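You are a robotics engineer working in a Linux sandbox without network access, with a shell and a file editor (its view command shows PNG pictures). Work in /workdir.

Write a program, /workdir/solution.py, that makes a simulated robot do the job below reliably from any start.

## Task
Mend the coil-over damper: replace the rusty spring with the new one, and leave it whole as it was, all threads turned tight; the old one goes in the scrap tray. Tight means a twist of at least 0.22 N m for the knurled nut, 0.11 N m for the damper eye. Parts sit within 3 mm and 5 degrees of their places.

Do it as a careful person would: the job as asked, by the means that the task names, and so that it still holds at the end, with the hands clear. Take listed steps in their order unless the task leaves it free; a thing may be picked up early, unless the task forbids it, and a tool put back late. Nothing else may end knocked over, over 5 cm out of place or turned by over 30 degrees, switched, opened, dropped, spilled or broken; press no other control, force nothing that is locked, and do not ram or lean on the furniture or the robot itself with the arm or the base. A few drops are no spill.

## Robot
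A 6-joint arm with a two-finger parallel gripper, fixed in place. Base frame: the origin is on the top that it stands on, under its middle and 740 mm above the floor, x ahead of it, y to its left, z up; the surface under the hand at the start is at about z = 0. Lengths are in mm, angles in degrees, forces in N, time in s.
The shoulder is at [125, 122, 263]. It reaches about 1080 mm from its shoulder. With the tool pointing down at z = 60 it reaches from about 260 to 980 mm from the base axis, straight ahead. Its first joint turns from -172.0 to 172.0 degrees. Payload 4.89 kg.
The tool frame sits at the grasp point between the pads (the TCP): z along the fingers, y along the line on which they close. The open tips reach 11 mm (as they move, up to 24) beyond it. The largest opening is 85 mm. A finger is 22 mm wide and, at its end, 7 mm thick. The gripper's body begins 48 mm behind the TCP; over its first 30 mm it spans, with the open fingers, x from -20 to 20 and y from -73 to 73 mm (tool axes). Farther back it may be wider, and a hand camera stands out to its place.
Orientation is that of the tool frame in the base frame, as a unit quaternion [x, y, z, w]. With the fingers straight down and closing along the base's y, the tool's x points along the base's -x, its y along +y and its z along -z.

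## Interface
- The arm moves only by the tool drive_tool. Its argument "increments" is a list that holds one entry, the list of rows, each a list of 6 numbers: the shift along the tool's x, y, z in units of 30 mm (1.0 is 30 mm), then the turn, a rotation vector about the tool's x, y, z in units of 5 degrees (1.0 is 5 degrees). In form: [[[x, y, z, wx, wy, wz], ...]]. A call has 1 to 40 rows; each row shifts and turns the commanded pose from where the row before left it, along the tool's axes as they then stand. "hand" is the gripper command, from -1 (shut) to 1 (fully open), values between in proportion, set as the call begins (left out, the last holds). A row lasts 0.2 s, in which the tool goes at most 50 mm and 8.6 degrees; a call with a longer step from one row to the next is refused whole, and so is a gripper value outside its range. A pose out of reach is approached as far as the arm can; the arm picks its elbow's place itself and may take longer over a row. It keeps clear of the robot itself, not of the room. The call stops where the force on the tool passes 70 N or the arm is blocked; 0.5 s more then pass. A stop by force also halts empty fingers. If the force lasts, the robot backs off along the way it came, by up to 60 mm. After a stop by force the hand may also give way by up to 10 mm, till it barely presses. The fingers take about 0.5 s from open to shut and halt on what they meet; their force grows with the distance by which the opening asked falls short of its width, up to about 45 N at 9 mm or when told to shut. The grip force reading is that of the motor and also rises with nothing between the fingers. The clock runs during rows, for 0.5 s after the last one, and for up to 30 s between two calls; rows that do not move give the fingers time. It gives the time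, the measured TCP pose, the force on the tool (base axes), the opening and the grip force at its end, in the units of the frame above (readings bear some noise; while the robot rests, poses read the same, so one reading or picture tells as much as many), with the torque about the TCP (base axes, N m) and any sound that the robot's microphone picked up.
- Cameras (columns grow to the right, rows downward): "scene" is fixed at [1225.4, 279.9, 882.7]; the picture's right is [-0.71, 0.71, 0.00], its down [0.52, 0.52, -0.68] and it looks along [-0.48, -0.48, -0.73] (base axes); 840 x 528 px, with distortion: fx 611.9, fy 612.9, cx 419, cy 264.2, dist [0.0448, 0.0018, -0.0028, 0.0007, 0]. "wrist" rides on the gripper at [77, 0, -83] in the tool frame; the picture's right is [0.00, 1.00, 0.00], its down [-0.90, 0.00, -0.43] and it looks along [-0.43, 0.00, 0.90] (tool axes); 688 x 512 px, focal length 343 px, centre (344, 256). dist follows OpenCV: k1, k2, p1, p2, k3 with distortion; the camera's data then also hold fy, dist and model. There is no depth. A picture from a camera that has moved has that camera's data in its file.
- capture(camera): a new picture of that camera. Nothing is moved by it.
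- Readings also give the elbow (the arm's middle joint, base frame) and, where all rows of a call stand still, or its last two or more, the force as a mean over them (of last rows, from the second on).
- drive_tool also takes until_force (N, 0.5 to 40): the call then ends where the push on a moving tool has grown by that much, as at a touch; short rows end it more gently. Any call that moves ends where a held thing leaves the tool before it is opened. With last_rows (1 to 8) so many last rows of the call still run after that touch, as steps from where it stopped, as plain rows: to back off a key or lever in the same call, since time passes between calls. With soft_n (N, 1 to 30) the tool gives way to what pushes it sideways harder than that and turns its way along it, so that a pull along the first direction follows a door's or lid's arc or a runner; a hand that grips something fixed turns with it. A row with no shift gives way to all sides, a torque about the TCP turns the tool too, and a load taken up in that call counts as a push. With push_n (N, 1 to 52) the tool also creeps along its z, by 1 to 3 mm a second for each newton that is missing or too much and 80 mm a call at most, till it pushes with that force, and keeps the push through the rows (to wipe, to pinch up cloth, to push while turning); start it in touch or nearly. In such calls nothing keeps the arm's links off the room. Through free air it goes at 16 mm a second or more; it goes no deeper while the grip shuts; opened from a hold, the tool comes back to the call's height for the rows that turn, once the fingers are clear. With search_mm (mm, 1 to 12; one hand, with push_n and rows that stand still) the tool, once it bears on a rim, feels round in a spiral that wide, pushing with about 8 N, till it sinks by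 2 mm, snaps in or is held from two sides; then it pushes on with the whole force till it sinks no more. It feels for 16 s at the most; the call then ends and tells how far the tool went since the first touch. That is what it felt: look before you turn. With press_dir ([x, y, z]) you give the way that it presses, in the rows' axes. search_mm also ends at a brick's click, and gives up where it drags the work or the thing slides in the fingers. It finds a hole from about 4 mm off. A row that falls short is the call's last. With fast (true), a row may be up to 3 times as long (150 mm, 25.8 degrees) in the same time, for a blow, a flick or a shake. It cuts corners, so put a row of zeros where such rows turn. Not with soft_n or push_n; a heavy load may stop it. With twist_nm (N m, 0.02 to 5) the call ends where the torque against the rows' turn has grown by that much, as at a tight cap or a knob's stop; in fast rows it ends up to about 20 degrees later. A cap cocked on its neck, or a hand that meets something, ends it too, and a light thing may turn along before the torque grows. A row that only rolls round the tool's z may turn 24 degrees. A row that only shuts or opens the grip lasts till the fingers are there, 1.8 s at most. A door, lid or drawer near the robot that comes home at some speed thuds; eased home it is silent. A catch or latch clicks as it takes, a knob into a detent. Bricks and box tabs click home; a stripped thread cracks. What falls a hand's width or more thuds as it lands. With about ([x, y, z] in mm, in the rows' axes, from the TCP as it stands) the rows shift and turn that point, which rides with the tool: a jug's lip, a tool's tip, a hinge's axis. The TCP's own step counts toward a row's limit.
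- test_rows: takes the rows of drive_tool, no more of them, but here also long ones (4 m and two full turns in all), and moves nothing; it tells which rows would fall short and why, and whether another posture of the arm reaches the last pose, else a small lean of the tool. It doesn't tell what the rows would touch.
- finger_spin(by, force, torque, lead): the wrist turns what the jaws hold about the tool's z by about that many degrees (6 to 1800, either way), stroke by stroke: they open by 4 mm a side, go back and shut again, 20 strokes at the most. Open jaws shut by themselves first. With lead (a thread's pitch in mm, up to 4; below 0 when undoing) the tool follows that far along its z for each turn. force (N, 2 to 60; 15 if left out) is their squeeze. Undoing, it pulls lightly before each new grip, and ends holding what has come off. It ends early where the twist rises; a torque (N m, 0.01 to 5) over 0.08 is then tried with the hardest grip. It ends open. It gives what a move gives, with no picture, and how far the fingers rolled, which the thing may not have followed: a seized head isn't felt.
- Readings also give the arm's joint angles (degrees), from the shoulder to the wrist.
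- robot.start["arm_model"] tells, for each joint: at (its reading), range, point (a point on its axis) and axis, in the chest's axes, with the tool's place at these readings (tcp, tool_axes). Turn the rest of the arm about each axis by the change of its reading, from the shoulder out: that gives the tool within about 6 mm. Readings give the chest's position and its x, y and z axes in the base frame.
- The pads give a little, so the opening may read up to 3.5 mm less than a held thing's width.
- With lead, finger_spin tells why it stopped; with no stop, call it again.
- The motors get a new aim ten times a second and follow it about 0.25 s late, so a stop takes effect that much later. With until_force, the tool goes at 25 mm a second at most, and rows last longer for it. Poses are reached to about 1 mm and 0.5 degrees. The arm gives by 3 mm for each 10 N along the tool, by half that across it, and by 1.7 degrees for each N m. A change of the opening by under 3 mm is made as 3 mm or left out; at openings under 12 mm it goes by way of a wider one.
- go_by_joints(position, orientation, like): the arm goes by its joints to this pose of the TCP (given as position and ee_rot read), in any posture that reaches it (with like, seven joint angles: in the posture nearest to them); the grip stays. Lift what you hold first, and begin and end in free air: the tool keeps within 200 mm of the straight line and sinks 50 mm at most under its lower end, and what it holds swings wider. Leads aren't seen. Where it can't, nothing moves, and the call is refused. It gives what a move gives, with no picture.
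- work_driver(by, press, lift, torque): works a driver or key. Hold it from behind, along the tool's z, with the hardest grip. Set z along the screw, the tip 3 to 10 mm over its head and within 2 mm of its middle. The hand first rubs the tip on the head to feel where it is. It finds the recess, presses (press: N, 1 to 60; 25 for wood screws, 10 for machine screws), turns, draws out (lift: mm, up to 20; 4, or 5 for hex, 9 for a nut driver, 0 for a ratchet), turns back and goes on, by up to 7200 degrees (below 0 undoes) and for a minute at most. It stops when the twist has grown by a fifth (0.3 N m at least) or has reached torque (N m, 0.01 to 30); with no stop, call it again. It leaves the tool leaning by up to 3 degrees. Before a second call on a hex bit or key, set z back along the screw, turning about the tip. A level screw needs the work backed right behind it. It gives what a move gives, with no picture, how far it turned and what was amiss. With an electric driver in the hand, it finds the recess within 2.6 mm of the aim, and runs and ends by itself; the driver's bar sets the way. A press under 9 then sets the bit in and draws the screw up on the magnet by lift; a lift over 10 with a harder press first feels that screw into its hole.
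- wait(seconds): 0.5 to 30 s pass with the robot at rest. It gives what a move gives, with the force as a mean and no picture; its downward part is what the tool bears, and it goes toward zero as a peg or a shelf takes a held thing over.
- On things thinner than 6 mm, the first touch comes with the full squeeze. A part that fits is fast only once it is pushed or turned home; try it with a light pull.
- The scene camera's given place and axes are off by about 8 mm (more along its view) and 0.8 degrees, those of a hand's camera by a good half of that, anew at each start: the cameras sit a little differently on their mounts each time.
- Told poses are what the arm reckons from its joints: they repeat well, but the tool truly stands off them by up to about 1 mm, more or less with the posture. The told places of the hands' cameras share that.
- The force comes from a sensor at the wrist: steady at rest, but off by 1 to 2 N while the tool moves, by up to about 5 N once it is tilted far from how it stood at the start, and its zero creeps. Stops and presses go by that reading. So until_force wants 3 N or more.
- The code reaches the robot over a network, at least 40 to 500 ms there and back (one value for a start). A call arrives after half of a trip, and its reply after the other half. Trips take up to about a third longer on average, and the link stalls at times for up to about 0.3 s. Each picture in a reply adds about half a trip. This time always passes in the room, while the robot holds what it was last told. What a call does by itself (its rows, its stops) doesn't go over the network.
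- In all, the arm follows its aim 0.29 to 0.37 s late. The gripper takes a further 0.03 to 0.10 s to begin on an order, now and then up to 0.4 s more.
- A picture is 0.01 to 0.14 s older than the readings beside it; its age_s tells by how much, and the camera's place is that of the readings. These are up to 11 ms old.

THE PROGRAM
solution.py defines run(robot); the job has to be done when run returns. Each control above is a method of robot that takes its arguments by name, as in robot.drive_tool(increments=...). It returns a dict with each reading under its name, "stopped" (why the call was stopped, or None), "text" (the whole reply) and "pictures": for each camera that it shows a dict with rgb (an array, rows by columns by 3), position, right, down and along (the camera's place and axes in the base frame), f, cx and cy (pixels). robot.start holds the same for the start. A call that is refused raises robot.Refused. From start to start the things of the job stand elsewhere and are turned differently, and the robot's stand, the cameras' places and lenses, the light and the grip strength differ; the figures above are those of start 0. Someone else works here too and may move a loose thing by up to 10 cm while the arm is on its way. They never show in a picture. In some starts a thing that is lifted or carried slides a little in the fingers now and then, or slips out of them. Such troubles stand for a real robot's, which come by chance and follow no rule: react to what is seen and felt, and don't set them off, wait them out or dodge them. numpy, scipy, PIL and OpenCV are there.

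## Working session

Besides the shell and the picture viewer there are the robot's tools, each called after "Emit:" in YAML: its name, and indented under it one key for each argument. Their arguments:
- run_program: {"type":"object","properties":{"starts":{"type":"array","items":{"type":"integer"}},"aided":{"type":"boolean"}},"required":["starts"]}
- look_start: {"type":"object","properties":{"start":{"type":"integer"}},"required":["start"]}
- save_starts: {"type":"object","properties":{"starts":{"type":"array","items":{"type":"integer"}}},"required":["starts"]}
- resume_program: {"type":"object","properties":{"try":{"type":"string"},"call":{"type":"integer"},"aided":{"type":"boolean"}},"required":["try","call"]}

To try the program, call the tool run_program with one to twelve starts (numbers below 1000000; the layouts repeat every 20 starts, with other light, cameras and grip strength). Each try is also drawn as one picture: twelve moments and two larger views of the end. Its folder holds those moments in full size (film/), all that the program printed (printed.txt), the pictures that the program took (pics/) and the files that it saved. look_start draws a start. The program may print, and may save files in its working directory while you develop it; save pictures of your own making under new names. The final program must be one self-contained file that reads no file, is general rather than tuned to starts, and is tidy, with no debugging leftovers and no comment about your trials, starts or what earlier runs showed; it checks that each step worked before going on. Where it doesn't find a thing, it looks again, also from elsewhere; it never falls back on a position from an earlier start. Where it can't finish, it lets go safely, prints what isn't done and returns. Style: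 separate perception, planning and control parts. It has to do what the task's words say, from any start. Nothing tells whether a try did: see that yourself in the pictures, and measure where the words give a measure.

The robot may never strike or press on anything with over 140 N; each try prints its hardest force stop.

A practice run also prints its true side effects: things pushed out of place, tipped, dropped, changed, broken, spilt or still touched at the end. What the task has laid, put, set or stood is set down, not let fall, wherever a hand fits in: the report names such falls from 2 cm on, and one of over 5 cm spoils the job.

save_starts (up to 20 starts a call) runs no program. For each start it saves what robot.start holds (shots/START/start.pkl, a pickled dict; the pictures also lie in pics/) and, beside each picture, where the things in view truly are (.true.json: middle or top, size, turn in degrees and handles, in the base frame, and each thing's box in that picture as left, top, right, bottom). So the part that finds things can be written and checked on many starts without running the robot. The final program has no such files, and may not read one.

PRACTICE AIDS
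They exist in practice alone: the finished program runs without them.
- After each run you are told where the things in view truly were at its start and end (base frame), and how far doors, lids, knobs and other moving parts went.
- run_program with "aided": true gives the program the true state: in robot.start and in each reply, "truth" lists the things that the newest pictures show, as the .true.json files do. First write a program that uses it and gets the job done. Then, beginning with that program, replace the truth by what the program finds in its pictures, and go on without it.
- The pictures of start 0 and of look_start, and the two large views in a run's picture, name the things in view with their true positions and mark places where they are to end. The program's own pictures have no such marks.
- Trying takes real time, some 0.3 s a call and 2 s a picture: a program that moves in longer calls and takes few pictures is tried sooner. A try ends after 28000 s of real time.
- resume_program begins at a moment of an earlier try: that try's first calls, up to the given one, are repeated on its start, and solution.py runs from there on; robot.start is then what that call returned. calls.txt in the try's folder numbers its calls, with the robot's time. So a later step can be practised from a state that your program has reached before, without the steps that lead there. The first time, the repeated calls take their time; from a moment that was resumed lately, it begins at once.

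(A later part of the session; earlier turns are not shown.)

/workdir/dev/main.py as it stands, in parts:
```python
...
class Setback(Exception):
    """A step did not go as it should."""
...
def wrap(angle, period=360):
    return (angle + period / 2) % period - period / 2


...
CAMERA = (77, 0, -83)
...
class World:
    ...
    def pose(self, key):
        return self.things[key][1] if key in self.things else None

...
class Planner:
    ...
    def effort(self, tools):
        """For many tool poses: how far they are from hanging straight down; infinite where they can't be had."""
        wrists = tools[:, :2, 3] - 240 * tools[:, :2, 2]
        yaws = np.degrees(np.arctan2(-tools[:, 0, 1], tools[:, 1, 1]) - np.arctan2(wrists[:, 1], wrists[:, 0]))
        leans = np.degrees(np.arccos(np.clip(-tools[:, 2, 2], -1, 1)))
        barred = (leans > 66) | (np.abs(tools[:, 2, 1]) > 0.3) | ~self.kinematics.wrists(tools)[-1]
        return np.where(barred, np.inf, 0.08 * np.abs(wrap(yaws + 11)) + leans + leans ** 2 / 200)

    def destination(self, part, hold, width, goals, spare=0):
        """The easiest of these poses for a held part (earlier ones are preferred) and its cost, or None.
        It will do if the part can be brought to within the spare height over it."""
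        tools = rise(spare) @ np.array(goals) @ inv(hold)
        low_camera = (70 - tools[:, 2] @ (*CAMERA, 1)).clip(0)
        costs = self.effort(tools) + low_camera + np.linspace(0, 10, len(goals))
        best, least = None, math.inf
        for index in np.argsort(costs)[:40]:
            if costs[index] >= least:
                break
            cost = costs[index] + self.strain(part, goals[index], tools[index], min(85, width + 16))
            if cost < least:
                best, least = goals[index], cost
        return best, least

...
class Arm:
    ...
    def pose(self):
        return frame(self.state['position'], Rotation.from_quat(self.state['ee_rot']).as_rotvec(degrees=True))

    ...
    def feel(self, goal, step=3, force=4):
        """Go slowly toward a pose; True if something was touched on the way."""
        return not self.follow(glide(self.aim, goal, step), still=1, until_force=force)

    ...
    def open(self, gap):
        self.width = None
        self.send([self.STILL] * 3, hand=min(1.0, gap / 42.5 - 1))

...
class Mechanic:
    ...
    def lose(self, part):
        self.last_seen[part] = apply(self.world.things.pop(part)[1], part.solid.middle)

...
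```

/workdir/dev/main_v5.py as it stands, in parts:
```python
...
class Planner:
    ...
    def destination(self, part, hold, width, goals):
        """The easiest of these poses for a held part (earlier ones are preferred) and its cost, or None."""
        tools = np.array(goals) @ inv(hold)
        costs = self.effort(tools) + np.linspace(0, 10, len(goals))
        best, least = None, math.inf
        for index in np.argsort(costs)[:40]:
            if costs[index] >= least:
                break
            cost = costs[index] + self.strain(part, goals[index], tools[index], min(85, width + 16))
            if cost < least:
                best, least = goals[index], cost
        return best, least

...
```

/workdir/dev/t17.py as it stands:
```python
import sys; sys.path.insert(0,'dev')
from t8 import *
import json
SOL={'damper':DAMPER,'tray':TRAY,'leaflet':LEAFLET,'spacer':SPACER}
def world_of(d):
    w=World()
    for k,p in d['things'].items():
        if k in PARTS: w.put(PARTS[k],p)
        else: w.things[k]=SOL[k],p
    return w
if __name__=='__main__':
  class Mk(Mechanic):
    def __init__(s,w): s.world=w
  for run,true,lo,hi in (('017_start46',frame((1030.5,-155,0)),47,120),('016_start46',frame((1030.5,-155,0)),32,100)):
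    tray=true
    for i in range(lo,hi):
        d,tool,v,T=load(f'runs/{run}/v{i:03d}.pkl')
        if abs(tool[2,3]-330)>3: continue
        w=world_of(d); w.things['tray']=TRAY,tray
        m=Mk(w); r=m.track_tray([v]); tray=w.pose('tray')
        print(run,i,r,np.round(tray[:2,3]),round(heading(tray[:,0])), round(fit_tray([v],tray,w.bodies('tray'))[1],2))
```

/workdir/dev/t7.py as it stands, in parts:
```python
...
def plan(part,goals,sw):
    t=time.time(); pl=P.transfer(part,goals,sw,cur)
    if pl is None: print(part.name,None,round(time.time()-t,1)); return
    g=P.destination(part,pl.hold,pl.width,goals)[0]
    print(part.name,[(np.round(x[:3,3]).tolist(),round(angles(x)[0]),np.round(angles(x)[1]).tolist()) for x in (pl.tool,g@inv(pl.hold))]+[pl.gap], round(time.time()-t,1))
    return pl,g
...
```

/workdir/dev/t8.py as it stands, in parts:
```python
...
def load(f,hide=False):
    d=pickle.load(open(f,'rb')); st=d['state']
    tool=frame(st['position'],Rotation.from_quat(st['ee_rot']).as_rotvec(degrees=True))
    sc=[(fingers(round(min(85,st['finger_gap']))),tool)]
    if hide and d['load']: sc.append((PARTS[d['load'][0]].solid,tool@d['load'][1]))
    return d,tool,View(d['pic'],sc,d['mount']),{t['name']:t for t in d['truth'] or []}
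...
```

```bash
cd /workdir && sed -n 1000,1600p dev/main.py
```

```text
        path = self.planner.route(self.arm.aim, goal, self.arm.gap, self.load)
        if path is None:
            raise Setback('there is no clear way')
        self.arm.fly(path)

    def look(self, hide_load=True):
        tool = self.arm.pose
        screens = [(fingers(round(self.arm.gap)), tool)]
        if hide_load and self.load:
            screens.append((self.load[0].solid, tool @ self.load[1]))
        return View(self.robot.capture(camera='wrist')['pictures']['wrist'], screens, self.mount)

    def overview(self):
        return View(self.robot.capture(camera='scene')['pictures']['scene'])

    def look_from(self, tool):
        self.travel(tool)
        return self.look()

    def spot_damper(self, overview):
        """A first idea of the damper's place, from the fixed camera's view or else by looking round."""
        guess = find_damper([overview])
        here = self.arm.aim[:3, 3].clip((-np.inf, -np.inf, 430))
        for turn in (0, -50, 50, -100, 100):
            if guess is None:
                guess = find_damper([self.look_from(posture(here, easy_yaw(here) + turn))])
        if guess is None:
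            raise Setback('the damper is not to be seen')
        return guess[:3, 3]

    def survey(self):
        """Find the things on the bench and calibrate the hand camera on the damper."""
        world = self.world
        world.things.clear()
        self.mount = np.eye(4)
        overview = self.overview()
        guess = self.spot_damper(overview)
        facing, views = frame(guess, (0, 0, heading(guess))), []
        damper = leaflet = tray = None
        for offset in ((-170, 0), (-40, 100), (-70, -70), (-260, 120), (-260, -100)):
            views.append(self.look_from(posture(apply(facing, (*offset, 430)), heading(guess))))
            damper = find_damper(views) if len(views) > 1 else None
            if damper is not None:
                screens = [(part.solid, damper @ rise(part.seat)) for part in (EYE, RETAINER, OLD_SPRING)]
                leaflet = find_leaflet(overview, views, damper[:3, 3], screens)
                tray = find_tray(views, damper[:3, 3], 600, screens)
                if leaflet is not None and tray is not None:
                    break
        if damper is None or tray is None:
            raise Setback('the damper and the scrap tray are not both to be seen')
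        if leaflet is not None:
            world.things['leaflet'] = LEAFLET, leaflet
        middle = easy_yaw(damper[:3, 3])
        near = [self.look_from(posture((*damper[:2, 3], 320), middle + turn)) for turn in (-45, 135)]
        damper, self.mount, quality = calibrate(near, damper)
        if quality > 0.5:
            near += [self.look_from(posture((*damper[:2, 3], 215), middle + turn)) for turn in (135, 45, -45, -135)]
            damper, self.mount, quality = calibrate(near, damper)
        if quality < 0.5:
            raise Setback('the damper does not look as expected')
        for view in views:
            view.pose = view.told @ self.mount
        views += near[:2]
        world.things['damper'] = DAMPER, damper
        for part in (OLD_SPRING, RETAINER, NUT, EYE):
            world.put(part, damper @ rise(part.seat))
        world.things['tray'] = TRAY, settle(views, TRAY_OUTLINE, tray, world.bodies())[0]
        self.track_leaflet(views)
        around = [scatter(grid(damper[:3, 3], 600, 5), [np.eye(4)])]
        for key, solid in ((NEW_SPRING, NEW_SPRING.solid), ('spacer', SPACER)):
            pose, quality = find_body(views, solid, around, world.bodies())
            if quality > 0.5:
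                world.things[key] = solid, pose
        world.bench = bare_bench(views, damper[:3, 3], world.bodies())
        self.last_seen[NEW_SPRING] = damper[:3, 3]
        self.locate(NEW_SPRING)

    def near_views(self, part, offsets):
        """Views from above, at these (x, y, turn) from where a part was last seen, with poses it may have there."""
        centre = self.last_seen[part]
        for x, y, turn in offsets:
            point = centre + (x, y, 0)
            point = point * min(1, 820 / norm(point[:2]))
            tool = posture((*point[:2], 330), easy_yaw(point) + turn)
            if min(self.planner.clearance(tool, 85)) > 15:
                view = self.look_from(tool)
                self.track_tray([view])
                self.track_leaflet([view])
                yield view, np.vstack(self.world.places(part, centre, 450, max(5, part.solid.radius / 5)))

    def far_views(self, part):
        """The fixed camera's view, with poses on the open bench that a part may have rolled to, a region at a time."""
        self.withdraw()
        view = self.overview()
        for way in [(0, 0), *(700 * circle(6))]:
            poses = np.vstack(self.world.places(part, self.last_seen[part] + (*way, 0), 450, 7))
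            yield view, poses[view.amid_bench(poses[:, :3, 3])]

    def locate(self, part):
        """Make sure that a part's pose is known, looking for it from more and more places."""
        if part in self.world.things:
            return
        tried = []
        for view, poses in itertools.chain(self.near_views(part, [(0, 0, turn) for turn in (0, 130, -130)]),
                                           self.far_views(part),
                                           self.near_views(part, [(*(200 * way), 0) for way in circle(6)])):
            for _ in range(2):
                for other in tried:
                    poses = poses[norm(poses[:, :2, 3] - other, axis=1) > 50]
                guess = hunt([view], [(part.solid, np.eye(4))], poses, self.world.bodies()) if len(poses) else None
                if guess is None:
                    break
                if self.inspect(part, apply(guess, part.solid.middle)):
                    return
                tried.append(guess[:2, 3])
            tried = tried[-2:]
        raise Setback(f'the {part.name} is not to be seen')

    def inspect(self, part, point):
        """Look closely at a point from two sides and note the part's pose if it is there."""
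        world = self.world
        views = [self.look_from(tool) for tool in self.planner.vantage_pair(point)
                 if self.planner.route(self.arm.aim, tool, self.arm.gap, None)]
        fit = find_body(views, part.solid, world.places(part, point, 70, 3), world.bodies())
        if fit[0] is None:
            return False
        pose, quality = loosen(views, part.solid, fit, world.bodies(), 15)
        room = world.room(apply(pose, [part.solid.middle]), *['tray'] * (quality > 0.7))
        if quality > part.likeness and (world.on_rod(pose) or room > 2):
            world.put(part, pose)
        return part in world.things

    def recheck(self, part):
        """Look at a part from where the hand is and update its pose; returns how far off that was."""
        def offset(pose):
            return norm(apply(pose, part.solid.corners) - apply(known, part.solid.corners), axis=1).max()

        known, views = self.world.pose(part), [self.look()]
        pose, quality = settle(views, part.solid, known, self.world.bodies(part))
        if quality < part.likeness + (0.1 if offset(pose) > 2 else -0.1):   # to confirm a pose takes less
            pose = self.refind(part, views, (pose, quality))
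        if part.symmetric and tilt(inv(known) @ pose) > 90:
            pose = pose @ part.flip
        change = inv(known) @ pose
        if part.round and tilt(change) < 30:
            pose = pose @ spin(-heading(change[:, 0]))
        self.world.put(part, pose)
        return offset(pose)

    def refind(self, part, views, fit):
        """The pose of a part that fits badly where it should be: it may lean, or have been moved."""
        world, known, screens = self.world, self.world.pose(part), self.world.bodies(part)
        fit = loosen(views, part.solid, fit, screens, 4)
        if fit[1] < part.likeness + 0.1 and not world.on_rod(known):
            upright, lying, *_ = world.places(part, known[:3, 3], 140, 3)
            found = find_body(views, part.solid, [lying if 45 < tilt(known) < 135 else upright], screens)
            fit = found if found[1] > fit[1] + 0.15 else fit
        if fit[1] < part.likeness:
            self.lose(part)
            raise Setback(f'the {part.name} is not where it was')
        return fit[0]

    def lose(self, part):
        self.last_seen[part] = apply(self.world.things.pop(part)[1], part.solid.middle)

    def track_tray(self, views):
        """Note where the tray is now; True if it has been moved."""
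        known, screens = self.world.pose('tray'), self.world.bodies('tray')
        pose, quality = fit_tray(views, known, screens)
        if quality < 0.8:
            pose = find_tray(views, known[:3, 3], 140, screens, max(0.3, quality + 0.15))
        if pose is None or norm(pose[:2, 3] - known[:2, 3]) < 10:
            return False
        self.world.things['tray'] = TRAY, pose
        return True

    def track_leaflet(self, views):
        if 'leaflet' in self.world.things:
            pose, quality = fit_leaflet(views, self.world.pose('leaflet'), self.world.bodies('leaflet'))
            if quality > 0.7:
                self.world.things['leaflet'] = LEAFLET, pose

    def check_hold(self):
        """See how the held part sits in the fingers."""
        part, before = self.load
        hold = measure_hold(self.look(hide_load=False), part, self.arm.pose, before)
        slide = apply(hold, part.solid.middle) - apply(before, part.solid.middle)
        if norm(slide) > 12:
            self.load = part, frame(slide) @ before
            raise Setback(f'the {part.name} has slid too far in the fingers')
        self.load = part, hold

    # ---- taking and setting down

    def approach(self, part, goals, swings):
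        """Hover over a part, ready for a grasp that suits one of the goals; returns the Plan."""
        arm, world, steady = self.arm, self.world, False
        for _ in range(6):
            plan = self.planner.transfer(part, goals, swings, arm.aim)
            if plan is None:
                raise Setback(f'the {part.name} cannot be gripped where it is')
            if steady and norm(plan.tool[:2, 3] - arm.aim[:2, 3]) < 6 and norm(turn_of(plan.tool @ inv(arm.aim))) < 12:
                return plan
            lift = part.solid.heights(world.pose(part))[1] + 16 - fingers(round(plan.gap)).heights(plan.tool)[0]
            if abs(arm.gap - plan.gap) > 3:
                arm.open(plan.gap)
            self.travel(rise(lift) @ plan.tool)
            steady = part.thread and world.mounted(part) or self.recheck(part) < 6
        raise Setback(f'the {part.name} does not keep still')

    def take(self, part, goals, swings):
        """Grip a part so that it can go to one of the goals, and lift it clear."""
        arm, world = self.arm, self.world
        plan = self.approach(part, goals, swings)
        on_rod = world.mounted(part)
        arm.fly(glide(arm.aim, rise(arm.aim[2, 3] - plan.tool[2, 3]) @ plan.tool))
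        if arm.feel(plan.tool):
            self.planner.balked.append(plan.tool)
            self.lose(part)
            raise Setback(f'the fingers met something on the way to the {part.name}')
        if on_rod and part.thread:
            plan.hold = self.unscrew(part)
        elif self.recheck(part) > 5:
            raise Setback(f'the {part.name} has moved')
        else:
            arm.grip(plan.width)
        del world.things[part]
        self.load = part, plan.hold
        if not arm.lift(ROD_TOP + 15 - self.foot() if on_rod else 25, step=8):
            raise Setback(f'the {part.name} is caught')
        self.check_hold()

    def choose(self, goals):
        """The easiest of these poses for the held part; if need be, one where the hand may touch down first."""
        for spare in (0, 7, SAG):
            goal = self.planner.destination(*self.load, self.arm.gap, goals, spare)[0]
            if goal is not None:
                return goal
        raise Setback(f'the {self.load[0].name} cannot be brought there as it is held')

    def carry(self, goal, lift):
        """Bring the held part to hang this far over a pose, allowing for how it sits in the fingers."""
        self.travel(rise(lift + SAG) @ goal @ inv(self.load[1]))
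        for _ in range(2):
            self.check_hold()
            self.arm.fly(glide(self.arm.aim, rise(lift) @ goal @ inv(self.load[1]), 8))

    def foot(self):
        part, hold = self.load
        return part.solid.heights(self.arm.pose @ hold)[0]

    def lower(self, floor, slack):
        """Lower the held part till it touches; True if that was about at the floor's height."""
        arm = self.arm
        touched = self.foot() - floor > 8 and arm.feel(rise(floor + 6 - self.foot()) @ arm.aim)
        touched = touched or arm.feel(rise(floor - slack - 3 - self.foot()) @ arm.aim, step=1.2, force=3)
        return touched and abs(self.foot() - floor) < slack

    def release(self):
        """Open the fingers and rise clear of the part."""
        arm, (part, hold) = self.arm, self.load
        pose, self.load = arm.pose @ hold, None
        self.world.put(part, pose)
        arm.open(min(85, arm.gap + 16))
        top = max(part.solid.heights(pose)[1], ROD_TOP * self.world.on_rod(pose))
        arm.lift(top + 16 - fingers(round(arm.gap)).heights(arm.aim)[0])

    def leave(self, goal):
        """Let go of a part that has touched down at about this pose, and see that it has stayed."""
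        part = self.load[0]
        self.release()
        shift = apply(self.world.pose(part), part.solid.middle) - apply(goal, part.solid.middle)
        self.world.put(part, frame((*shift[:2], 0)) @ goal)
        self.recheck(part)

    def set_down(self, goals):
        goal = self.choose(goals)
        self.carry(goal, 16)
        if not self.lower(0, 8):
            self.world.block(goal[:3, 3])
            raise Setback('something is in the way on the bench')
        self.leave(goal)

    def put_aside(self):
        """Set the held part down as it hangs, by feel alone, on the nearest free bench."""
        arm, world, (part, hold) = self.arm, self.world, self.load
        if world.on_rod(arm.pose @ hold):
            arm.lift(max(0, ROD_TOP + 15 - self.foot()))
        if self.foot() > SAG:
            hanging = part.resting(frame(turn=turn_of(arm.pose @ hold)))
            goal = self.choose(world.bench_goals(part, [turn @ hanging for turn in UPRIGHT], 90, arm.pose @ hold))
            self.travel(rise(16 + SAG) @ goal @ inv(hold))
        if not self.lower(0, SAG):
            world.block(apply(arm.pose @ hold, part.solid.middle))
            raise Setback('something is in the way on the bench')
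        self.release()
        self.lose(part)

    def rearrange(self, part):
        """Bring a part that lies badly to open bench: upright if that can be done, else on its side."""
        world, planner = self.world, self.planner
        lying = (goal for goal in world.bench_goals(part, part.lying, 150) if planner.can_stand_up(part, goal))
        for goals in map(list, (world.bench_goals(part, UPRIGHT, 130), lying)):
            if goals and planner.transfer(part, goals, ANY_SWING, self.arm.aim):
                self.take(part, goals, ANY_SWING)
                return self.set_down(goals)
        self.draw_out(part)

    def draw_out(self, part):
        """Draw a part that is hemmed in into the open, with the fingertips resting on it."""
        arm, way = self.arm, self.planner.drag(part)
        if way is None or self.world.mounted(part):
            self.lose(part)
            raise Stuck(f'the {part.name} cannot be gripped where it is')
        tool, shift = way
        arm.open(3)
        self.travel(rise(25) @ tool)
        if arm.feel(rise(-4) @ tool, step=1.5):
            arm.lift(-1)
            arm.feel(frame(shift) @ arm.aim, force=12)
        self.world.put(part, frame(shift / 2) @ self.world.pose(part))
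        arm.follow(self.planner.ladder(arm.aim)[1:3])
        arm.open(85)
        self.lose(part)

    def fetch(self, part, goals, swings):
        """Take a part for one of the goals, first rearranging it as often as that needs."""
        for _ in range(5):
            self.locate(part)
            if self.planner.transfer(part, goals, swings, self.arm.aim):
                return self.take(part, goals, swings)
            self.rearrange(part)
        raise Stuck(f'the {part.name} cannot be gripped as it has to be')

    # ---- threads

    def stroke_start(self, part, yaw, way):
        """The tool's yaw at which a part with this yaw is gripped for the longest stroke this way (+1, -1)."""
        end = self.arm.yaw_limits()[way < 0]
        return end if part.round else end + way * (way * (yaw - end) % 180)

    def regrip(self, part, foot, yaw, way):
        """Let go of a part on its thread, wind the wrist back and grip it again, square on the rod."""
        arm = self.arm
        grasp, width = part.grasp()
        arm.open(max(part.widths) + 14)
        arm.tare()
        start = self.stroke_start(part, yaw, way)
        arm.roll(start - angles(arm.aim)[0])
        arm.fly(glide(arm.aim, frame((*self.world.pose('damper')[:2, 3], foot), (0, 0, start)) @ grasp, 5))
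        arm.tare()
        arm.grip(width)
        return inv(grasp)

    def is_fast(self, extra=0.0):
        """Try with a light pull whether the held part is on its thread; it stays raised if it is not."""
        arm = self.arm
        height = arm.aim[2, 3] + extra
        arm.lift(extra + 2.5, still=3)
        if arm.pose[2, 3] - height > 1.5 and arm.lift_force > -3.5:
            return False
        arm.lift(-2.5)
        return True

    def unscrew(self, part):
        """Undo a part stroke by stroke till it is free; returns its pose in the tool frame."""
        arm, thread, pose = self.arm, part.thread, self.world.pose(part)
        foot, yaw = pose[2, 3], heading(pose[:, 0])
        for _ in range(int(2 * thread.turns) + 6):
            hold = self.regrip(part, foot, yaw, 1)
            angle = arm.yaw_limits()[1] - angles(arm.aim)[0]
            if not arm.roll(angle):
                raise Setback(f'the {part.name} does not turn')
            lead = thread.pitch * angle / 360
            foot, yaw = min(foot + lead, max(foot, part.entry)), angles(arm.aim)[0]
            self.world.put(part, frame((*pose[:2, 3], foot), (0, 0, yaw)))
            if not self.is_fast(lead):
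                return hold
        raise Setback(f'the {part.name} does not come off')

    def check_way_up(self):
        """The nut's ends look alike, but upside down it sinks past its thread. It is then parked to be turned over."""
        part, hold = self.load
        if part is NUT and self.foot() < part.entry - 3:
            self.load = part, hold @ part.flip
            self.arm.lift(ROD_TOP + 15 - self.foot())
            self.set_down(self.world.bench_goals(part, [turn @ part.flip for turn in UPRIGHT], 150))
            raise Setback(f'the {part.name} finds no thread this way up')

    def start_thread(self, part):
        """Turn the held part, which rests on its thread, about the rod till it is fast; returns the angle."""
        arm, axis = self.arm, frame(self.world.pose('damper')[:3, 3])
        angle = angles(arm.aim)[0] - arm.yaw_limits()[0]
        arm.bear(2.5)
        self.check_way_up()
        turns = np.linspace(0, angle, math.ceil(angle / 8) + 1)[1:]
        arm.follow([axis @ rise(-part.thread.pitch * turn / 360) @ spin(-turn) @ inv(axis) @ arm.aim for turn in turns],
                   twist_nm=part.thread.torque)
        arm.bear(0)
        if not self.is_fast():
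            raise Setback(f'the thread of the {part.name} did not take')
        return angle

    def screw_home(self, part, left):
        """Turn a part that is on its thread, with about this angle left, till it is tight."""
        arm, thread, snug = self.arm, part.thread, False
        for _ in range(int(2 * thread.turns) + 6):
            hold = self.regrip(part, part.seat + thread.pitch * max(0, left) / 360, angles(arm.aim)[0], -1)
            self.load = part, hold
            start, end = angles(arm.aim)[0], arm.yaw_limits()[0]
            quick = np.clip(left - 55, 0, start - end)
            arm.lift(-thread.pitch * np.clip(left, 0, start - end) / 360)
            guard = {'twist_nm': thread.torque / 2}
            if snug or not (arm.roll(-quick, **guard) and arm.roll(end - angles(arm.aim)[0], 5, **guard)):
                while arm.twist < thread.torque and angles(arm.aim)[0] > end + 2:
                    arm.roll(-1.2, still=1)
                if arm.twist >= thread.torque:
                    return left - (start - angles(arm.aim)[0])
            left -= start - angles(arm.aim)[0]
            snug = left < 40 and arm.twist > 0.4 * thread.torque
        raise Setback(f'the {part.name} does not get tight')

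    # ---- the steps of the job

    def remove(self, part):
        """Take a part off the damper and park it on the bench."""
        self.locate(part)
        if self.world.mounted(part):
            goals = self.world.bench_goals(part, UPRIGHT, 110)
            self.fetch(part, goals, [0])
            self.set_down(goals)

    def scrap(self, part):
        """Set a part down in the scrap tray."""
        world = self.world
        self.locate(part)
        try:
            self.fetch(part, world.tray_goals(part), ANY_SWING)
        except Stuck:
            self.locate(part)
            if not world.in_tray(part, world.pose(part)):
                raise
            return print(f'The {part.name} has fallen into the tray and is left as it lies.')
        for _ in range(4):
            goal = self.choose(world.tray_goals(part))
            self.carry(goal, TRAY_RIM + 12)
            if not self.track_tray([self.look()]):
                if self.lower(TRAY_FLOOR, 8):
                    break
                self.arm.lift(TRAY_RIM + 16 - self.foot())
        else:
            raise Setback(f'the {part.name} does not go into the tray')
        self.leave(goal)
        self.track_tray([self.look()])
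        if not world.in_tray(part, world.pose(part)):
            raise Setback(f'the {part.name} is not in the tray')

    def fit(self, part):
        """Put a part on the damper, and turn it tight if it has a thread."""
        arm, world, damper, thread = self.arm, self.world, self.world.pose('damper'), part.thread
        floor, lift = part.entry, ROD_TOP + 10 - part.entry
        goals = [damper @ rise(floor) @ turn for turn in (UPRIGHT if part.round else (spin(0), spin(180)))]
        self.fetch(part, goals, (0, -15, 15, -30, 30) if part is NEW_SPRING else [0])
        goal = self.choose(goals)
        if thread:
            self.travel(rise(lift + SAG) @ goal @ inv(self.load[1]))
            turn = self.stroke_start(part, heading(damper[:, 0]) - thread.slack, -1) - angles(arm.aim)[0]
            goal = goal @ spin(turn if part.round else 180 * round(turn / 180) - thread.slack)
        for _ in range(3):
            self.carry(goal, lift)
            if self.lower(floor, 2.8):
                break
            self.check_way_up()
            arm.search(3, 8)
            if self.foot() < floor + 2.8 or self.lower(floor, 2.8):
                break
            arm.lift(ROD_TOP + 10 - self.foot())
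        else:
            raise Setback(f'the {part.name} does not go onto the damper')
        if thread:
            self.screw_home(part, 360 * thread.turns - self.start_thread(part))
        self.release()
        pose, quality = settle([self.look()], part.solid, world.pose(part), world.bodies(part), (1, 1, 3, 0, 0, 5))
        world.put(part, pose)
        if quality < 0.3 or abs(pose[2, 3] - part.seat) > 3.5 or norm(pose[:2, 3] - damper[:2, 3]) > 3:
            self.lose(part)
            raise Setback(f'the {part.name} does not sit as it should')

    def fit_in_line(self, part):
        """Fit a part, and afresh if its thread has brought it home pointing another way than it did before."""
        for _ in range(3):
            self.fit(part)
            error = wrap(heading((inv(self.world.pose('damper')) @ self.world.pose(part))[:, 0]), 180)
            if abs(error) < 4:
                return
        print(f'The {part.name} is tight, but points {abs(error):.0f} degrees off its former direction.')

    def recover(self):
        """After a setback: leave the hand empty and in free air, without letting anything fall."""
        arm = self.arm
        if self.load and arm.width:
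            part, hold = self.load
            if part.thread and self.world.on_rod(arm.pose @ hold) and self.foot() < ROD_TOP and self.is_fast():
                return self.release()
            return self.put_aside()
        if self.load:
            self.last_seen[self.load[0]] = arm.pose[:3, 3]
            self.world.things.pop(self.load[0], None)
            self.load = None
            arm.wait(4)
        arm.open(min(85, arm.gap + 12))
        arm.follow(self.planner.ladder(arm.aim)[1:5])
        arm.open(85)

    def let_go(self):
        """As a last resort, lower the held part onto whatever is under it."""
        if self.load and self.arm.width:
            self.arm.feel(rise(-self.foot() - 10) @ self.arm.aim)
            self.release()

    def withdraw(self):
        point = self.arm.aim[:3, 3] * min(1, 620 / norm(self.arm.aim[:2, 3]))
        self.travel(posture((*point[:2], 400), easy_yaw(point)))

    def persist(self, step, *arguments):
        """Do a step, trying again after setbacks; True if it was done."""
        for attempt in range(10):
            try:
                if attempt:
                    self.recover()
                step(*arguments)
                return True
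            except (Setback, self.robot.Refused) as error:
                print(f'Setback: {error}.')
        return False


def run(robot):
    mechanic = Mechanic(robot)
    steps = [('find the damper, the new spring and the tray', mechanic.survey)]
    steps += [(f'take off the {part.name}', mechanic.remove, part) for part in (EYE, NUT, RETAINER)]
    steps += [('put the rusty spring in the scrap tray', mechanic.scrap, OLD_SPRING)]
    steps += [(f'fit the {part.name}', mechanic.fit, part) for part in (NEW_SPRING, RETAINER, NUT)]
    steps += [('fit the damper eye', mechanic.fit_in_line, EYE)]
    undone = [name for name, *_ in steps]
    for name, *step in steps:
        if mechanic.persist(*step):
            undone.remove(name)
            continue
        if not mechanic.persist(mechanic.recover):
            mechanic.let_go()
        # Once the rusty spring is off the damper, the damper can be made whole wherever that spring lies.
        if OLD_SPRING not in step or mechanic.world.mounted(OLD_SPRING):
            break
    mechanic.persist(mechanic.withdraw)
    print(f'Not done: {"; ".join(undone)}.' if undone else 'The damper is mended and the rusty spring is scrapped.')
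```

```bash
cd /workdir && cat runs/022_start7/printed.txt | head -40; cat dev/hooks.py; cat dev/flip.py; cat dev/build.sh; ls runs/022_start7 | head -20
```

```text
Setback: the knurled nut finds no thread this way up.
Setback: the fingers did not close on the part.
Setback: the fingers did not close on the part.
Setback: the fingers did not close on the part.
Setback: the fingers did not close on the part.
Setback: the fingers did not close on the part.
Setback: the fingers did not close on the part.
Setback: the fingers did not close on the part.
Setback: the fingers did not close on the part.
Setback: the fingers did not close on the part.
Not done: fit the knurled nut; fit the damper eye.


# ---- development hooks (never part of the final program)
import pickle as _pk, time as _tm, traceback as _tb
DROP = {}      # e.g. {('new spring', 1): (fraction of the travel, )}
class _Proxy:
    def __init__(s, robot):
        s.r = robot; s.Refused = robot.Refused; s.start = robot.start; s.n = 0; s.truth = {}; s.last = robot.start; s.pics = 0
    def note(s, r):
        s.n += 1
        for t in r.get('truth') or []:
            if 'centre' in t: s.truth[t['name']] = t
        if 'position' in r: s.last = r
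        return r
    def drive_tool(s, **k):
        r = s.note(s.r.drive_tool(**k)); rows = k['increments'][0]
        o = {a: b for a, b in k.items() if a != 'increments'}
        ex = [x[:160] for x in r['text'].split('\n') if not x.startswith(('time_s','position','ee_rot','wrist_force','ft_torque','finger_gap','grasp_force','joint','elbow','chest','truth','mean force'))]
        tool = frame(r['position'], Rotation.from_quat(r['ee_rot']).as_rotvec(degrees=True)); y, l = angles(tool)
        _log(f"      #{s.n} t={r['time_s']} rows={len(rows)} {o} p={r['position']} yaw={y:.1f} lean={np.round(l,1).tolist()} F={r.get('mean force', r['wrist_force'])} T={r['ft_torque'][2]} Z={_M[0].arm.idle_twist:.3f} gap={r['finger_gap']} {ex if r['stopped'] or 'search_mm' in o or 'reach' in r['text'] else ''}")
        return r
    def capture(s, **k):
        r = s.note(s.r.capture(**k)); s.pics += 1
        _pk.dump({'pic': r['pictures'][k['camera']], 'state': {a: b for a, b in s.last.items() if a not in ('pictures', 'truth')}, 'truth': r.get('truth'), 'mount': _M[0].mount, 'things': {getattr(a, 'name', a): b[1] for a, b in _M[0].world.things.items()}, 'load': _M[0].load and (_M[0].load[0].name, _M[0].load[1])}, open(f'v{s.pics:03d}.pkl', 'wb'))
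        _log(f"      #{s.n} picture v{s.pics:03d}"); return r
    def wait(s, **k): return s.note(s.r.wait(**k))
_LOG = []; _M = []
def _log(x):
    if not _LOG: _LOG.append(open('log.txt', 'w'))
    _LOG[0].write(x + '\n'); _LOG[0].flush()
def _fmt(x):
    if isinstance(x, Part): return x.name
    if isinstance(x, Plan): return f'Plan(tool={_fmt(x.tool)} gap={x.gap})'
    if isinstance(x, np.ndarray) and x.shape == (4, 4):
        if tilt(x) > 115: y, l = angles(x); return f'<{np.round(x[:3,3],1).tolist()} yaw {y:.0f} lean {np.round(l).tolist()}>'
        return f'<{np.round(x[:3,3],1).tolist()} head {heading(x[:,0]):.1f} tilt {tilt(x):.1f}>'
    if isinstance(x, tuple): return '(' + ', '.join(map(_fmt, x)) + ')'
    if isinstance(x, (float, np.floating)): return f'{x:.2f}'
    if isinstance(x, np.ndarray): return str(np.round(x, 1).tolist())[:80]
    return type(x).__name__ if isinstance(x, (list, Solid, View)) or callable(x) else str(x)[:80]
def _truth(part):
    m = _M[0]; t = m.robot.truth.get(part.name)
    pose = m.arm.pose @ m.load[1] if m.load and m.load[0] is part else m.world.pose(part)
    if t is None or pose is None: return ''
    return f" TRUE {t['centre']} yaw {t['yaw']} tilt {t.get('tilt')} err {np.round(apply(pose, part.solid.middle) - t['centre'], 1).tolist()}"
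def _wrap(owner, name):
    f = owner[name] if isinstance(owner, dict) else getattr(owner, name)
    def g(*a, **k):
        t0 = _tm.process_time(); args = a if isinstance(owner, dict) else a[1:]
        top = name in ('survey', 'remove', 'scrap', 'fit', 'recover', 'rearrange', 'unscrew', 'inspect', 'draw_out')
        if top: _log(f"== {name} {_fmt(args)} at call {_M[0].robot.n}")
        try: r = f(*a, **k)
        except Setback as e: _log(f'  !! {name}: {e}'); raise
        part = next((x for x in args if isinstance(x, Part)), _M[0].load[0] if _M[0].load else None)
        _log(f"  {name}({part.name if part else ''}) -> {_fmt(r)} [{_tm.process_time()-t0:.1f}s]" + (_truth(part) if part and owner is Mechanic else '') + (f' foot {_M[0].foot():.1f}' if name == 'lower' else ''))
        return r
    if isinstance(owner, dict): owner[name] = g
    else: setattr(owner, name, g)
for _n in 'survey remove scrap fit recover rearrange unscrew inspect recheck carry lower start_thread screw_home track_tray draw_out take check_hold put_aside choose'.split(): _wrap(Mechanic, _n)
_wrap(Planner, 'transfer'); _wrap(Planner, 'drag')
for _n in 'find_damper calibrate find_leaflet find_tray find_body measure_hold settle'.split(): _wrap(globals(), _n)
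_init = Mechanic.__init__
def _init2(s, robot): _M.append(s); _init(s, robot)
Mechanic.__init__ = _init2
_run = run
def run(robot):
    try: _run(_Proxy(robot))
    except Exception: _log(_tb.format_exc()); print(_tb.format_exc()[-900:])


# ---- development only: have the nut really turned over
_remove = Mechanic.remove; _did = set()
def _remove2(s, part):
    _remove(s, part)
    if part is NUT and 'n' not in _did:
        _did.add('n'); s.world.put(NUT, s.world.pose(NUT) @ NUT.flip); _log('  ** belief flipped')
Mechanic.remove = _remove2
#!/bin/sh
cat /workdir/dev/main.py /workdir/dev/hooks.py "$@" > /workdir/solution.py
calls.txt
film
film.png
log.txt
pics
printed.txt
solution.py
v001.pkl
v002.pkl
v003.pkl
v004.pkl
v005.pkl
v006.pkl
v007.pkl
v008.pkl
v009.pkl
v010.pkl
v011.pkl
v012.pkl
v013.pkl
```

```bash
cd /workdir && grep -n "Setback\|SETBACK" runs/022_start7/log.txt | head -20; wc -l runs/022_start7/log.txt; tail -60 runs/022_start7/log.txt | cut -c1-330
```

```text
766 runs/022_start7/log.txt
  !! rearrange: the fingers did not close on the part
  !! fit: the fingers did not close on the part
== recover () at call 377
      #378 t=771.6 rows=3 {'hand': -0.7176470588235294} p=[498.7, -285.4, 35.8] yaw=-30.0 lean=[39.1, -22.4] F=[-0.49, -1.1, 0.93] T=0.14 Z=0.012 gap=11.9 
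      #379 t=773.5 rows=4 {} p=[499.0, -285.5, 136.3] yaw=-30.0 lean=[39.1, -22.4] F=[-0.6, -1.1, 0.5] T=0.11 Z=0.012 gap=11.9 
      #380 t=775.5 rows=3 {'hand': 1.0} p=[499.1, -285.6, 136.1] yaw=-30.0 lean=[39.1, -22.4] F=[-0.51, -1.22, 0.37] T=0.11 Z=0.012 gap=85.3 
  recover() -> None [0.0s]
== fit (knurled nut) at call 380
  transfer(knurled nut) -> None [0.0s]
== rearrange (knurled nut) at call 380
  transfer(knurled nut) -> None [0.1s]
  transfer(knurled nut) -> Plan(tool=<[498.9, -285.7, 25.9] yaw -30 lean [39.0, -22.0]> gap=59) [0.2s]
  transfer(knurled nut) -> Plan(tool=<[498.9, -285.7, 25.9] yaw -30 lean [39.0, -22.0]> gap=59) [0.2s]
      #381 t=778.8 rows=3 {'hand': 0.388235294117647} p=[499.1, -285.6, 136.1] yaw=-30.0 lean=[39.1, -22.4] F=[-0.49, -1.27, 0.36] T=0.11 Z=0.012 gap=59.1 
      #382 t=780.8 rows=5 {} p=[498.7, -285.6, 57.6] yaw=-30.0 lean=[39.1, -22.4] F=[-0.4, -1.2, 0.8] T=0.14 Z=0.012 gap=59.1 
      #383 picture v079
  settle() -> (<[507.0, -290.3, 10.0] yaw 45 lean [-0.0, 0.0]>, 0.99) [0.0s]
  recheck(knurled nut) -> 0.58 [0.0s] TRUE [507.0, -291.0, 5.0] yaw -30.0 tilt 180 err [0.0, 0.7, -0.0]
  transfer(knurled nut) -> Plan(tool=<[498.4, -285.3, 25.9] yaw -30 lean [39.0, -22.0]> gap=59) [0.2s]
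      #384 t=783.0 rows=2 {} p=[498.7, -285.5, 57.7] yaw=-30.0 lean=[39.1, -22.4] F=[-0.6, -1.0, 0.6] T=0.14 Z=0.012 gap=59.1 
      #385 t=786.1 rows=10 {'until_force': 4} p=[498.5, -285.1, 35.7] yaw=-30.0 lean=[39.1, -22.4] F=[-0.6, -1.2, 0.7] T=0.13 Z=0.012 gap=59.1 
      #386 picture v080
  settle() -> (<[507.9, -291.0, 10.0] yaw 42 lean [-0.0, 0.0]>, 0.99) [0.0s]
  recheck(knurled nut) -> 1.13 [0.0s] TRUE [507.0, -291.0, 5.0] yaw -30.0 tilt 180 err [0.9, -0.0, -0.0]
      #387 t=789.0 rows=4 {'hand': -1.0} p=[498.5, -285.1, 35.7] yaw=-30.0 lean=[39.1, -22.4] F=[-0.54, -1.16, 0.66] T=0.14 Z=0.012 gap=0.0 
  !! take: the fingers did not close on the part
  !! rearrange: the fingers did not close on the part
  !! fit: the fingers did not close on the part
== recover () at call 387
      #388 t=790.8 rows=3 {'hand': -0.7176470588235294} p=[498.5, -285.1, 35.7] yaw=-30.0 lean=[39.1, -22.4] F=[-0.54, -1.17, 0.66] T=0.14 Z=0.012 gap=11.9 
      #389 t=792.5 rows=4 {} p=[498.6, -285.5, 135.8] yaw=-30.0 lean=[39.1, -22.4] F=[-0.3, -0.9, 0.4] T=0.07 Z=0.012 gap=11.9 
      #390 t=794.6 rows=3 {'hand': 1.0} p=[498.7, -285.6, 135.6] yaw=-30.0 lean=[39.1, -22.4] F=[-0.43, -0.95, 0.4] T=0.08 Z=0.012 gap=85.3 
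  recover() -> None [0.0s]
== fit (knurled nut) at call 390
  transfer(knurled nut) -> None [0.0s]
== rearrange (knurled nut) at call 390
  transfer(knurled nut) -> None [0.1s]
  transfer(knurled nut) -> Plan(tool=<[499.3, -286.0, 25.9] yaw -30 lean [39.0, -22.0]> gap=59) [0.2s]
  transfer(knurled nut) -> Plan(tool=<[499.3, -286.0, 25.9] yaw -30 lean [39.0, -22.0]> gap=59) [0.2s]
      #391 t=797.8 rows=3 {'hand': 0.388235294117647} p=[498.7, -285.6, 135.6] yaw=-30.0 lean=[39.1, -22.4] F=[-0.4, -0.97, 0.43] T=0.08 Z=0.012 gap=59.1 
      #392 t=799.9 rows=5 {} p=[498.9, -285.9, 57.9] yaw=-30.0 lean=[39.1, -22.4] F=[-0.3, -1.2, 0.9] T=0.13 Z=0.012 gap=59.1 
      #393 picture v081
  settle() -> (<[507.0, -290.4, 10.0] yaw 46 lean [-0.0, 0.0]>, 1.00) [0.0s]
  recheck(knurled nut) -> 1.11 [0.0s] TRUE [507.0, -291.0, 5.0] yaw -30.0 tilt 180 err [0.0, 0.6, -0.0]
  transfer(knurled nut) -> Plan(tool=<[498.4, -285.4, 25.9] yaw -30 lean [39.0, -22.0]> gap=59) [0.2s]
      #394 t=802.0 rows=2 {} p=[498.3, -285.1, 57.8] yaw=-30.0 lean=[39.1, -22.4] F=[-0.4, -1.3, 0.9] T=0.14 Z=0.012 gap=59.1 
      #395 t=805.1 rows=10 {'until_force': 4} p=[498.7, -285.1, 36.0] yaw=-30.0 lean=[39.1, -22.4] F=[-0.5, -1.4, 0.7] T=0.17 Z=0.012 gap=59.1 
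      #396 picture v082
  settle() -> (<[507.8, -290.7, 10.0] yaw 43 lean [-0.0, 0.0]>, 0.99) [0.0s]
  recheck(knurled nut) -> 0.84 [0.0s] TRUE [507.0, -291.0, 5.0] yaw -30.0 tilt 180 err [0.8, 0.3, -0.0]
      #397 t=808.0 rows=4 {'hand': -1.0} p=[498.7, -285.2, 35.6] yaw=-30.0 lean=[39.1, -22.4] F=[-0.45, -1.01, 0.68] T=0.1 Z=0.012 gap=0.0 
  !! take: the fingers did not close on the part
  !! rearrange: the fingers did not close on the part
  !! fit: the fingers did not close on the part
== recover () at call 397
      #398 t=809.8 rows=3 {'hand': -0.7176470588235294} p=[498.7, -285.2, 35.5] yaw=-30.0 lean=[38.9, -22.3] F=[-0.44, -0.87, 0.66] T=0.11 Z=0.012 gap=11.9 
      #399 t=811.6 rows=4 {} p=[498.6, -285.0, 135.7] yaw=-30.0 lean=[39.0, -22.2] F=[-0.5, -1.2, 0.2] T=0.13 Z=0.012 gap=11.9 
      #400 t=813.8 rows=3 {'hand': 1.0} p=[498.7, -285.2, 135.6] yaw=-30.0 lean=[39.0, -22.4] F=[-0.45, -1.24, 0.14] T=0.12 Z=0.012 gap=85.3 
  recover() -> None [0.0s]
      #401 t=817.3 rows=12 {} p=[499.0, -284.6, 410.2] yaw=-41.0 lean=[-0.1, 0.0] F=[-0.1, 0.0, -0.5] T=-0.02 Z=0.012 gap=85.3 
```

```bash
cd /workdir && python3 -c "
import pickle, numpy as np
s=pickle.load(open('shots/7/start.pkl','rb'))
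m=s['arm_model']
for k,v in m.items(): print(k,v)
print(s['chest position'])
for n in (79,80,81,82):
    d=pickle.load(open(f'runs/022_start7/v{n:03d}.pkl','rb'))
    st=d['state']; print(n, st['position'], st['joint angles'], st['elbow']); print(st['text'][:600])
"; grep -n "#38[2-7]\|^38[2-7]" runs/022_start7/calls.txt | cut -c1-300; sed -n 375,392p runs/022_start7/calls.txt | cut -c1-250
```

```text
at [-76.27, -1.63, 0.0, 96.7, 95.03, 90.0, -76.26]
range [[-170.0, 170.0], [-95.0, 112.0], [0.0, 0.0], [2.0, 164.0], [-66.0, 273.0], [-170.0, 170.0], [-175.0, 175.0]]
point [[60.0, 0.0, 0.0], [194.1, 32.7, 0.0], [194.1, 32.7, 0.0], [63.9, 13.4, 424.9], [156.6, -365.9, 390.3], [280.0, -335.8, 390.3], [303.7, -432.8, 290.2]]
axis [[0.0, 0.0, 1.0], [0.9714, 0.2373, 0.0], [0.0, 0.0, 0.0], [0.9714, 0.2373, 0.0], [-0.9714, -0.2373, 0.0], [-0.2373, 0.9714, 0.0005], [-0.0002, 0.0005, -1.0]]
slides [False, False, False, False, False, False, False]
tcp [303.6, -432.8, 148.2]
tool_axes [[-1.0, 0.0002, 0.0002], [0.0002, 1.0, 0.0005], [-0.0002, 0.0005, -1.0]]
[0.1, 0.1, 263.0]
79 [498.7, -285.6, 57.6] [-56.9, 47.7, 0.0, 141.5, 230.8, 71.2, -19.8] [237.1, -259.0, 548.9]
time_s: 780.8
position: [498.7, -285.6, 57.6]
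ee_rot: [0.239, 0.892, -0.098, 0.37]
wrist_force: [-0.4, -1.2, 0.8]
ft_torque: [0.16, 0.06, 0.14]
finger_gap: 59.1
grasp_force: 0.0
joint angles: [-56.9, 47.7, 0.0, 141.5, 230.8, 71.2, -19.8]
elbow: [237.1, -259.0, 548.9]
joints allow a turn about the tool's z of: [190.0, -150.0]
chest position: [0.1, 0.1, 263.0]
chest axes: [[1.0, 0.0, 0.0], [0.0, 1.0, 0.0], [0.0, 0.0, 1.0]]
80 [498.5, -285.1, 35.7] [-56.9, 52.2, 0.0, 140.3, 234.2, 71.2, -19.8] [249.2, -278.1, 522.9]
time_s: 786.1
position: [498.5, -285.1, 35.7]
ee_rot: [0.239, 0.892, -0.098, 0.37]
wrist_force: [-0.6, -1.2, 0.7]
ft_torque: [0.15, 0.02, 0.13]
finger_gap: 59.1
grasp_force: 0.1
joint angles: [-56.9, 52.2, 0.0, 140.3, 234.2, 71.2, -19.8]
elbow: [249.2, -278.1, 522.9]
joints allow a turn about the tool's z of: [190.0, -150.0]
chest position: [0.1, 0.1, 263.0]
chest axes: [[1.0, 0.0, 0.0], [0.0, 1.0, 0.0], [0.0, 0.0, 1.0]]
81 [498.9, -285.9, 57.9] [-56.9, 47.6, 0.0, 141.5, 230.7, 71.2, -19.8] [236.9, -259.2, 550.0]
time_s: 799.9
position: [498.9, -285.9, 57.9]
ee_rot: [0.239, 0.892, -0.098, 0.37]
wrist_force: [-0.3, -1.2, 0.9]
ft_torque: [0.16, 0.06, 0.13]
finger_gap: 59.1
grasp_force: 0.0
joint angles: [-56.9, 47.6, 0.0, 141.5, 230.7, 71.2, -19.8]
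elbow: [236.9, -259.2, 550.0]
joints allow a turn about the tool's z of: [190.0, -150.0]
chest position: [0.1, 0.1, 263.0]
chest axes: [[1.0, 0.0, 0.0], [0.0, 1.0, 0.0], [0.0, 0.0, 1.0]]
82 [498.7, -285.1, 36.0] [-56.9, 52.2, 0.0, 140.3, 234.1, 71.2, -19.8] [248.9, -278.1, 523.2]
time_s: 805.1
position: [498.7, -285.1, 36.0]
ee_rot: [0.239, 0.892, -0.098, 0.37]
wrist_force: [-0.5, -1.4, 0.7]
ft_torque: [0.18, 0.05, 0.17]
finger_gap: 59.1
grasp_force: 0.1
joint angles: [-56.9, 52.2, 0.0, 140.3, 234.1, 71.2, -19.8]
elbow: [248.9, -278.1, 523.2]
joints allow a turn about the tool's z of: [0.0, -150.0]
chest position: [0.1, 0.1, 263.0]
chest axes: [[1.0, 0.0, 0.0], [0.0, 1.0, 0.0], [0.0, 0.0, 1.0]]
382:382 780.8 s drive_tool
383:383 781.2 s capture
384:384 783.0 s drive_tool
385:385 786.1 s drive_tool
386:386 786.5 s capture
387:387 789.0 s drive_tool
375 767.0 s drive_tool
376 767.4 s capture
377 769.8 s drive_tool
378 771.6 s drive_tool
379 773.5 s drive_tool
380 775.5 s drive_tool
381 778.8 s drive_tool
382 780.8 s drive_tool
383 781.2 s capture
384 783.0 s drive_tool
385 786.1 s drive_tool
386 786.5 s capture
387 789.0 s drive_tool
388 790.8 s drive_tool
389 792.5 s drive_tool
390 794.6 s drive_tool
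391 797.8 s drive_tool
392 799.9 s drive_tool
```

```bash
cd /workdir && cp dev/main.py dev/main_v6.py && python3 - <<'E'
p='dev/main.py'; s=open(p).read()
old='''        """For many tool poses: how far they are from hanging straight down; infinite where they can't be had."""
'''
new='''        """For many tool poses: how far they are from hanging straight down with the camera well off the bench;
        infinite where they can't be had."""
'''
assert old in s; s=s.replace(old,new)
old='''        return np.where(barred, np.inf, 0.08 * np.abs(wrap(yaws + 11)) + leans + leans ** 2 / 200)
'''
new='''        low_camera = (70 - tools[:, 2] @ (*CAMERA, 1)).clip(0)
        return np.where(barred, np.inf, 0.08 * np.abs(wrap(yaws + 11)) + leans + leans ** 2 / 200 + low_camera)
'''
assert old in s; s=s.replace(old,new)
old='''        low_camera = (70 - tools[:, 2] @ (*CAMERA, 1)).clip(0)
        costs = self.effort(tools) + low_camera + np.linspace(0, 10, len(goals))
'''
new='''        costs = self.effort(tools) + np.linspace(0, 10, len(goals))
'''
assert old in s; s=s.replace(old,new)
old='''        if arm.feel(plan.tool):
            self.planner.balked.append(plan.tool)
            self.lose(part)
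            raise Setback(f'the fingers met something on the way to the {part.name}')
'''
new='''        if arm.feel(plan.tool) or norm(arm.pose[:3, 3] - plan.tool[:3, 3]) > 3:
            self.planner.balked.append(plan.tool)
            self.lose(part)
            raise Setback(f'the fingers did not get to the {part.name}')
'''
assert old in s; s=s.replace(old,new)
open(p,'w').write(s)
E
sh dev/build.sh dev/flip.py; python3 -c "import ast;ast.parse(open('/workdir/solution.py').read())"; cat dev/t19.py
```

```text
import sys; sys.path.insert(0,'dev')
from t17 import *
start=pickle.load(open(glob.glob('shots/0/start.pkl')[0],'rb'))
for run in ('018_start0','018_start17','018_start12','018_start19'):
    for f in sorted(glob.glob(f'runs/{run}/v*.pkl')):
        d=pickle.load(open(f,'rb'))
        if 'knurled nut' in d['things'] and tilt(d['things']['knurled nut'])>170 and 'spring retainer' in d['things'] and d['things']['spring retainer'][2,3]>100: break
    d,tool,v,T=load(f)
    st=pickle.load(open(f"shots/{run.split('start')[1]}/start.pkl",'rb'))
    w=world_of(d); line=np.arange(-450,451,10); pts=box(line,line,[0])+(*w.pose('damper')[:2,3],0); w.bench=pts,np.full(len(pts),200.)
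    p=Planner(w,Kinematics(st))
    t=time.time()
    allg=w.bench_goals(NUT,NUT.lying,150); goals=[g for g in allg if p.can_stand_up(NUT,g)]
    print(run,f[-8:],len(allg),len(goals),round(time.time()-t,1))
    plan=p.transfer(NUT,goals,ANY_SWING,tool); print(' grip',plan.tool[:3,3].round(1),angles(plan.tool),'hold',plan.hold[:3,3].round(1), fingers(33).heights(plan.tool))
    g=p.destination(NUT,plan.hold,33,goals)[0]; print(' rim at',g[:3,3].round(1),angles(g@inv(plan.hold)), fingers(33).heights(g@inv(plan.hold)))
    w.put(NUT,g); up=w.bench_goals(NUT,UPRIGHT,130)
    plan=p.transfer(NUT,up,ANY_SWING,tool); print(' grip',plan.tool[:3,3].round(1),angles(plan.tool),'hold',plan.hold[:3,3].round(1), fingers(33).heights(plan.tool))
    g=p.destination(NUT,plan.hold,33,up)[0]; print(' up at',g[:3,3].round(1),angles(g@inv(plan.hold)), fingers(33).heights(g@inv(plan.hold)))
```

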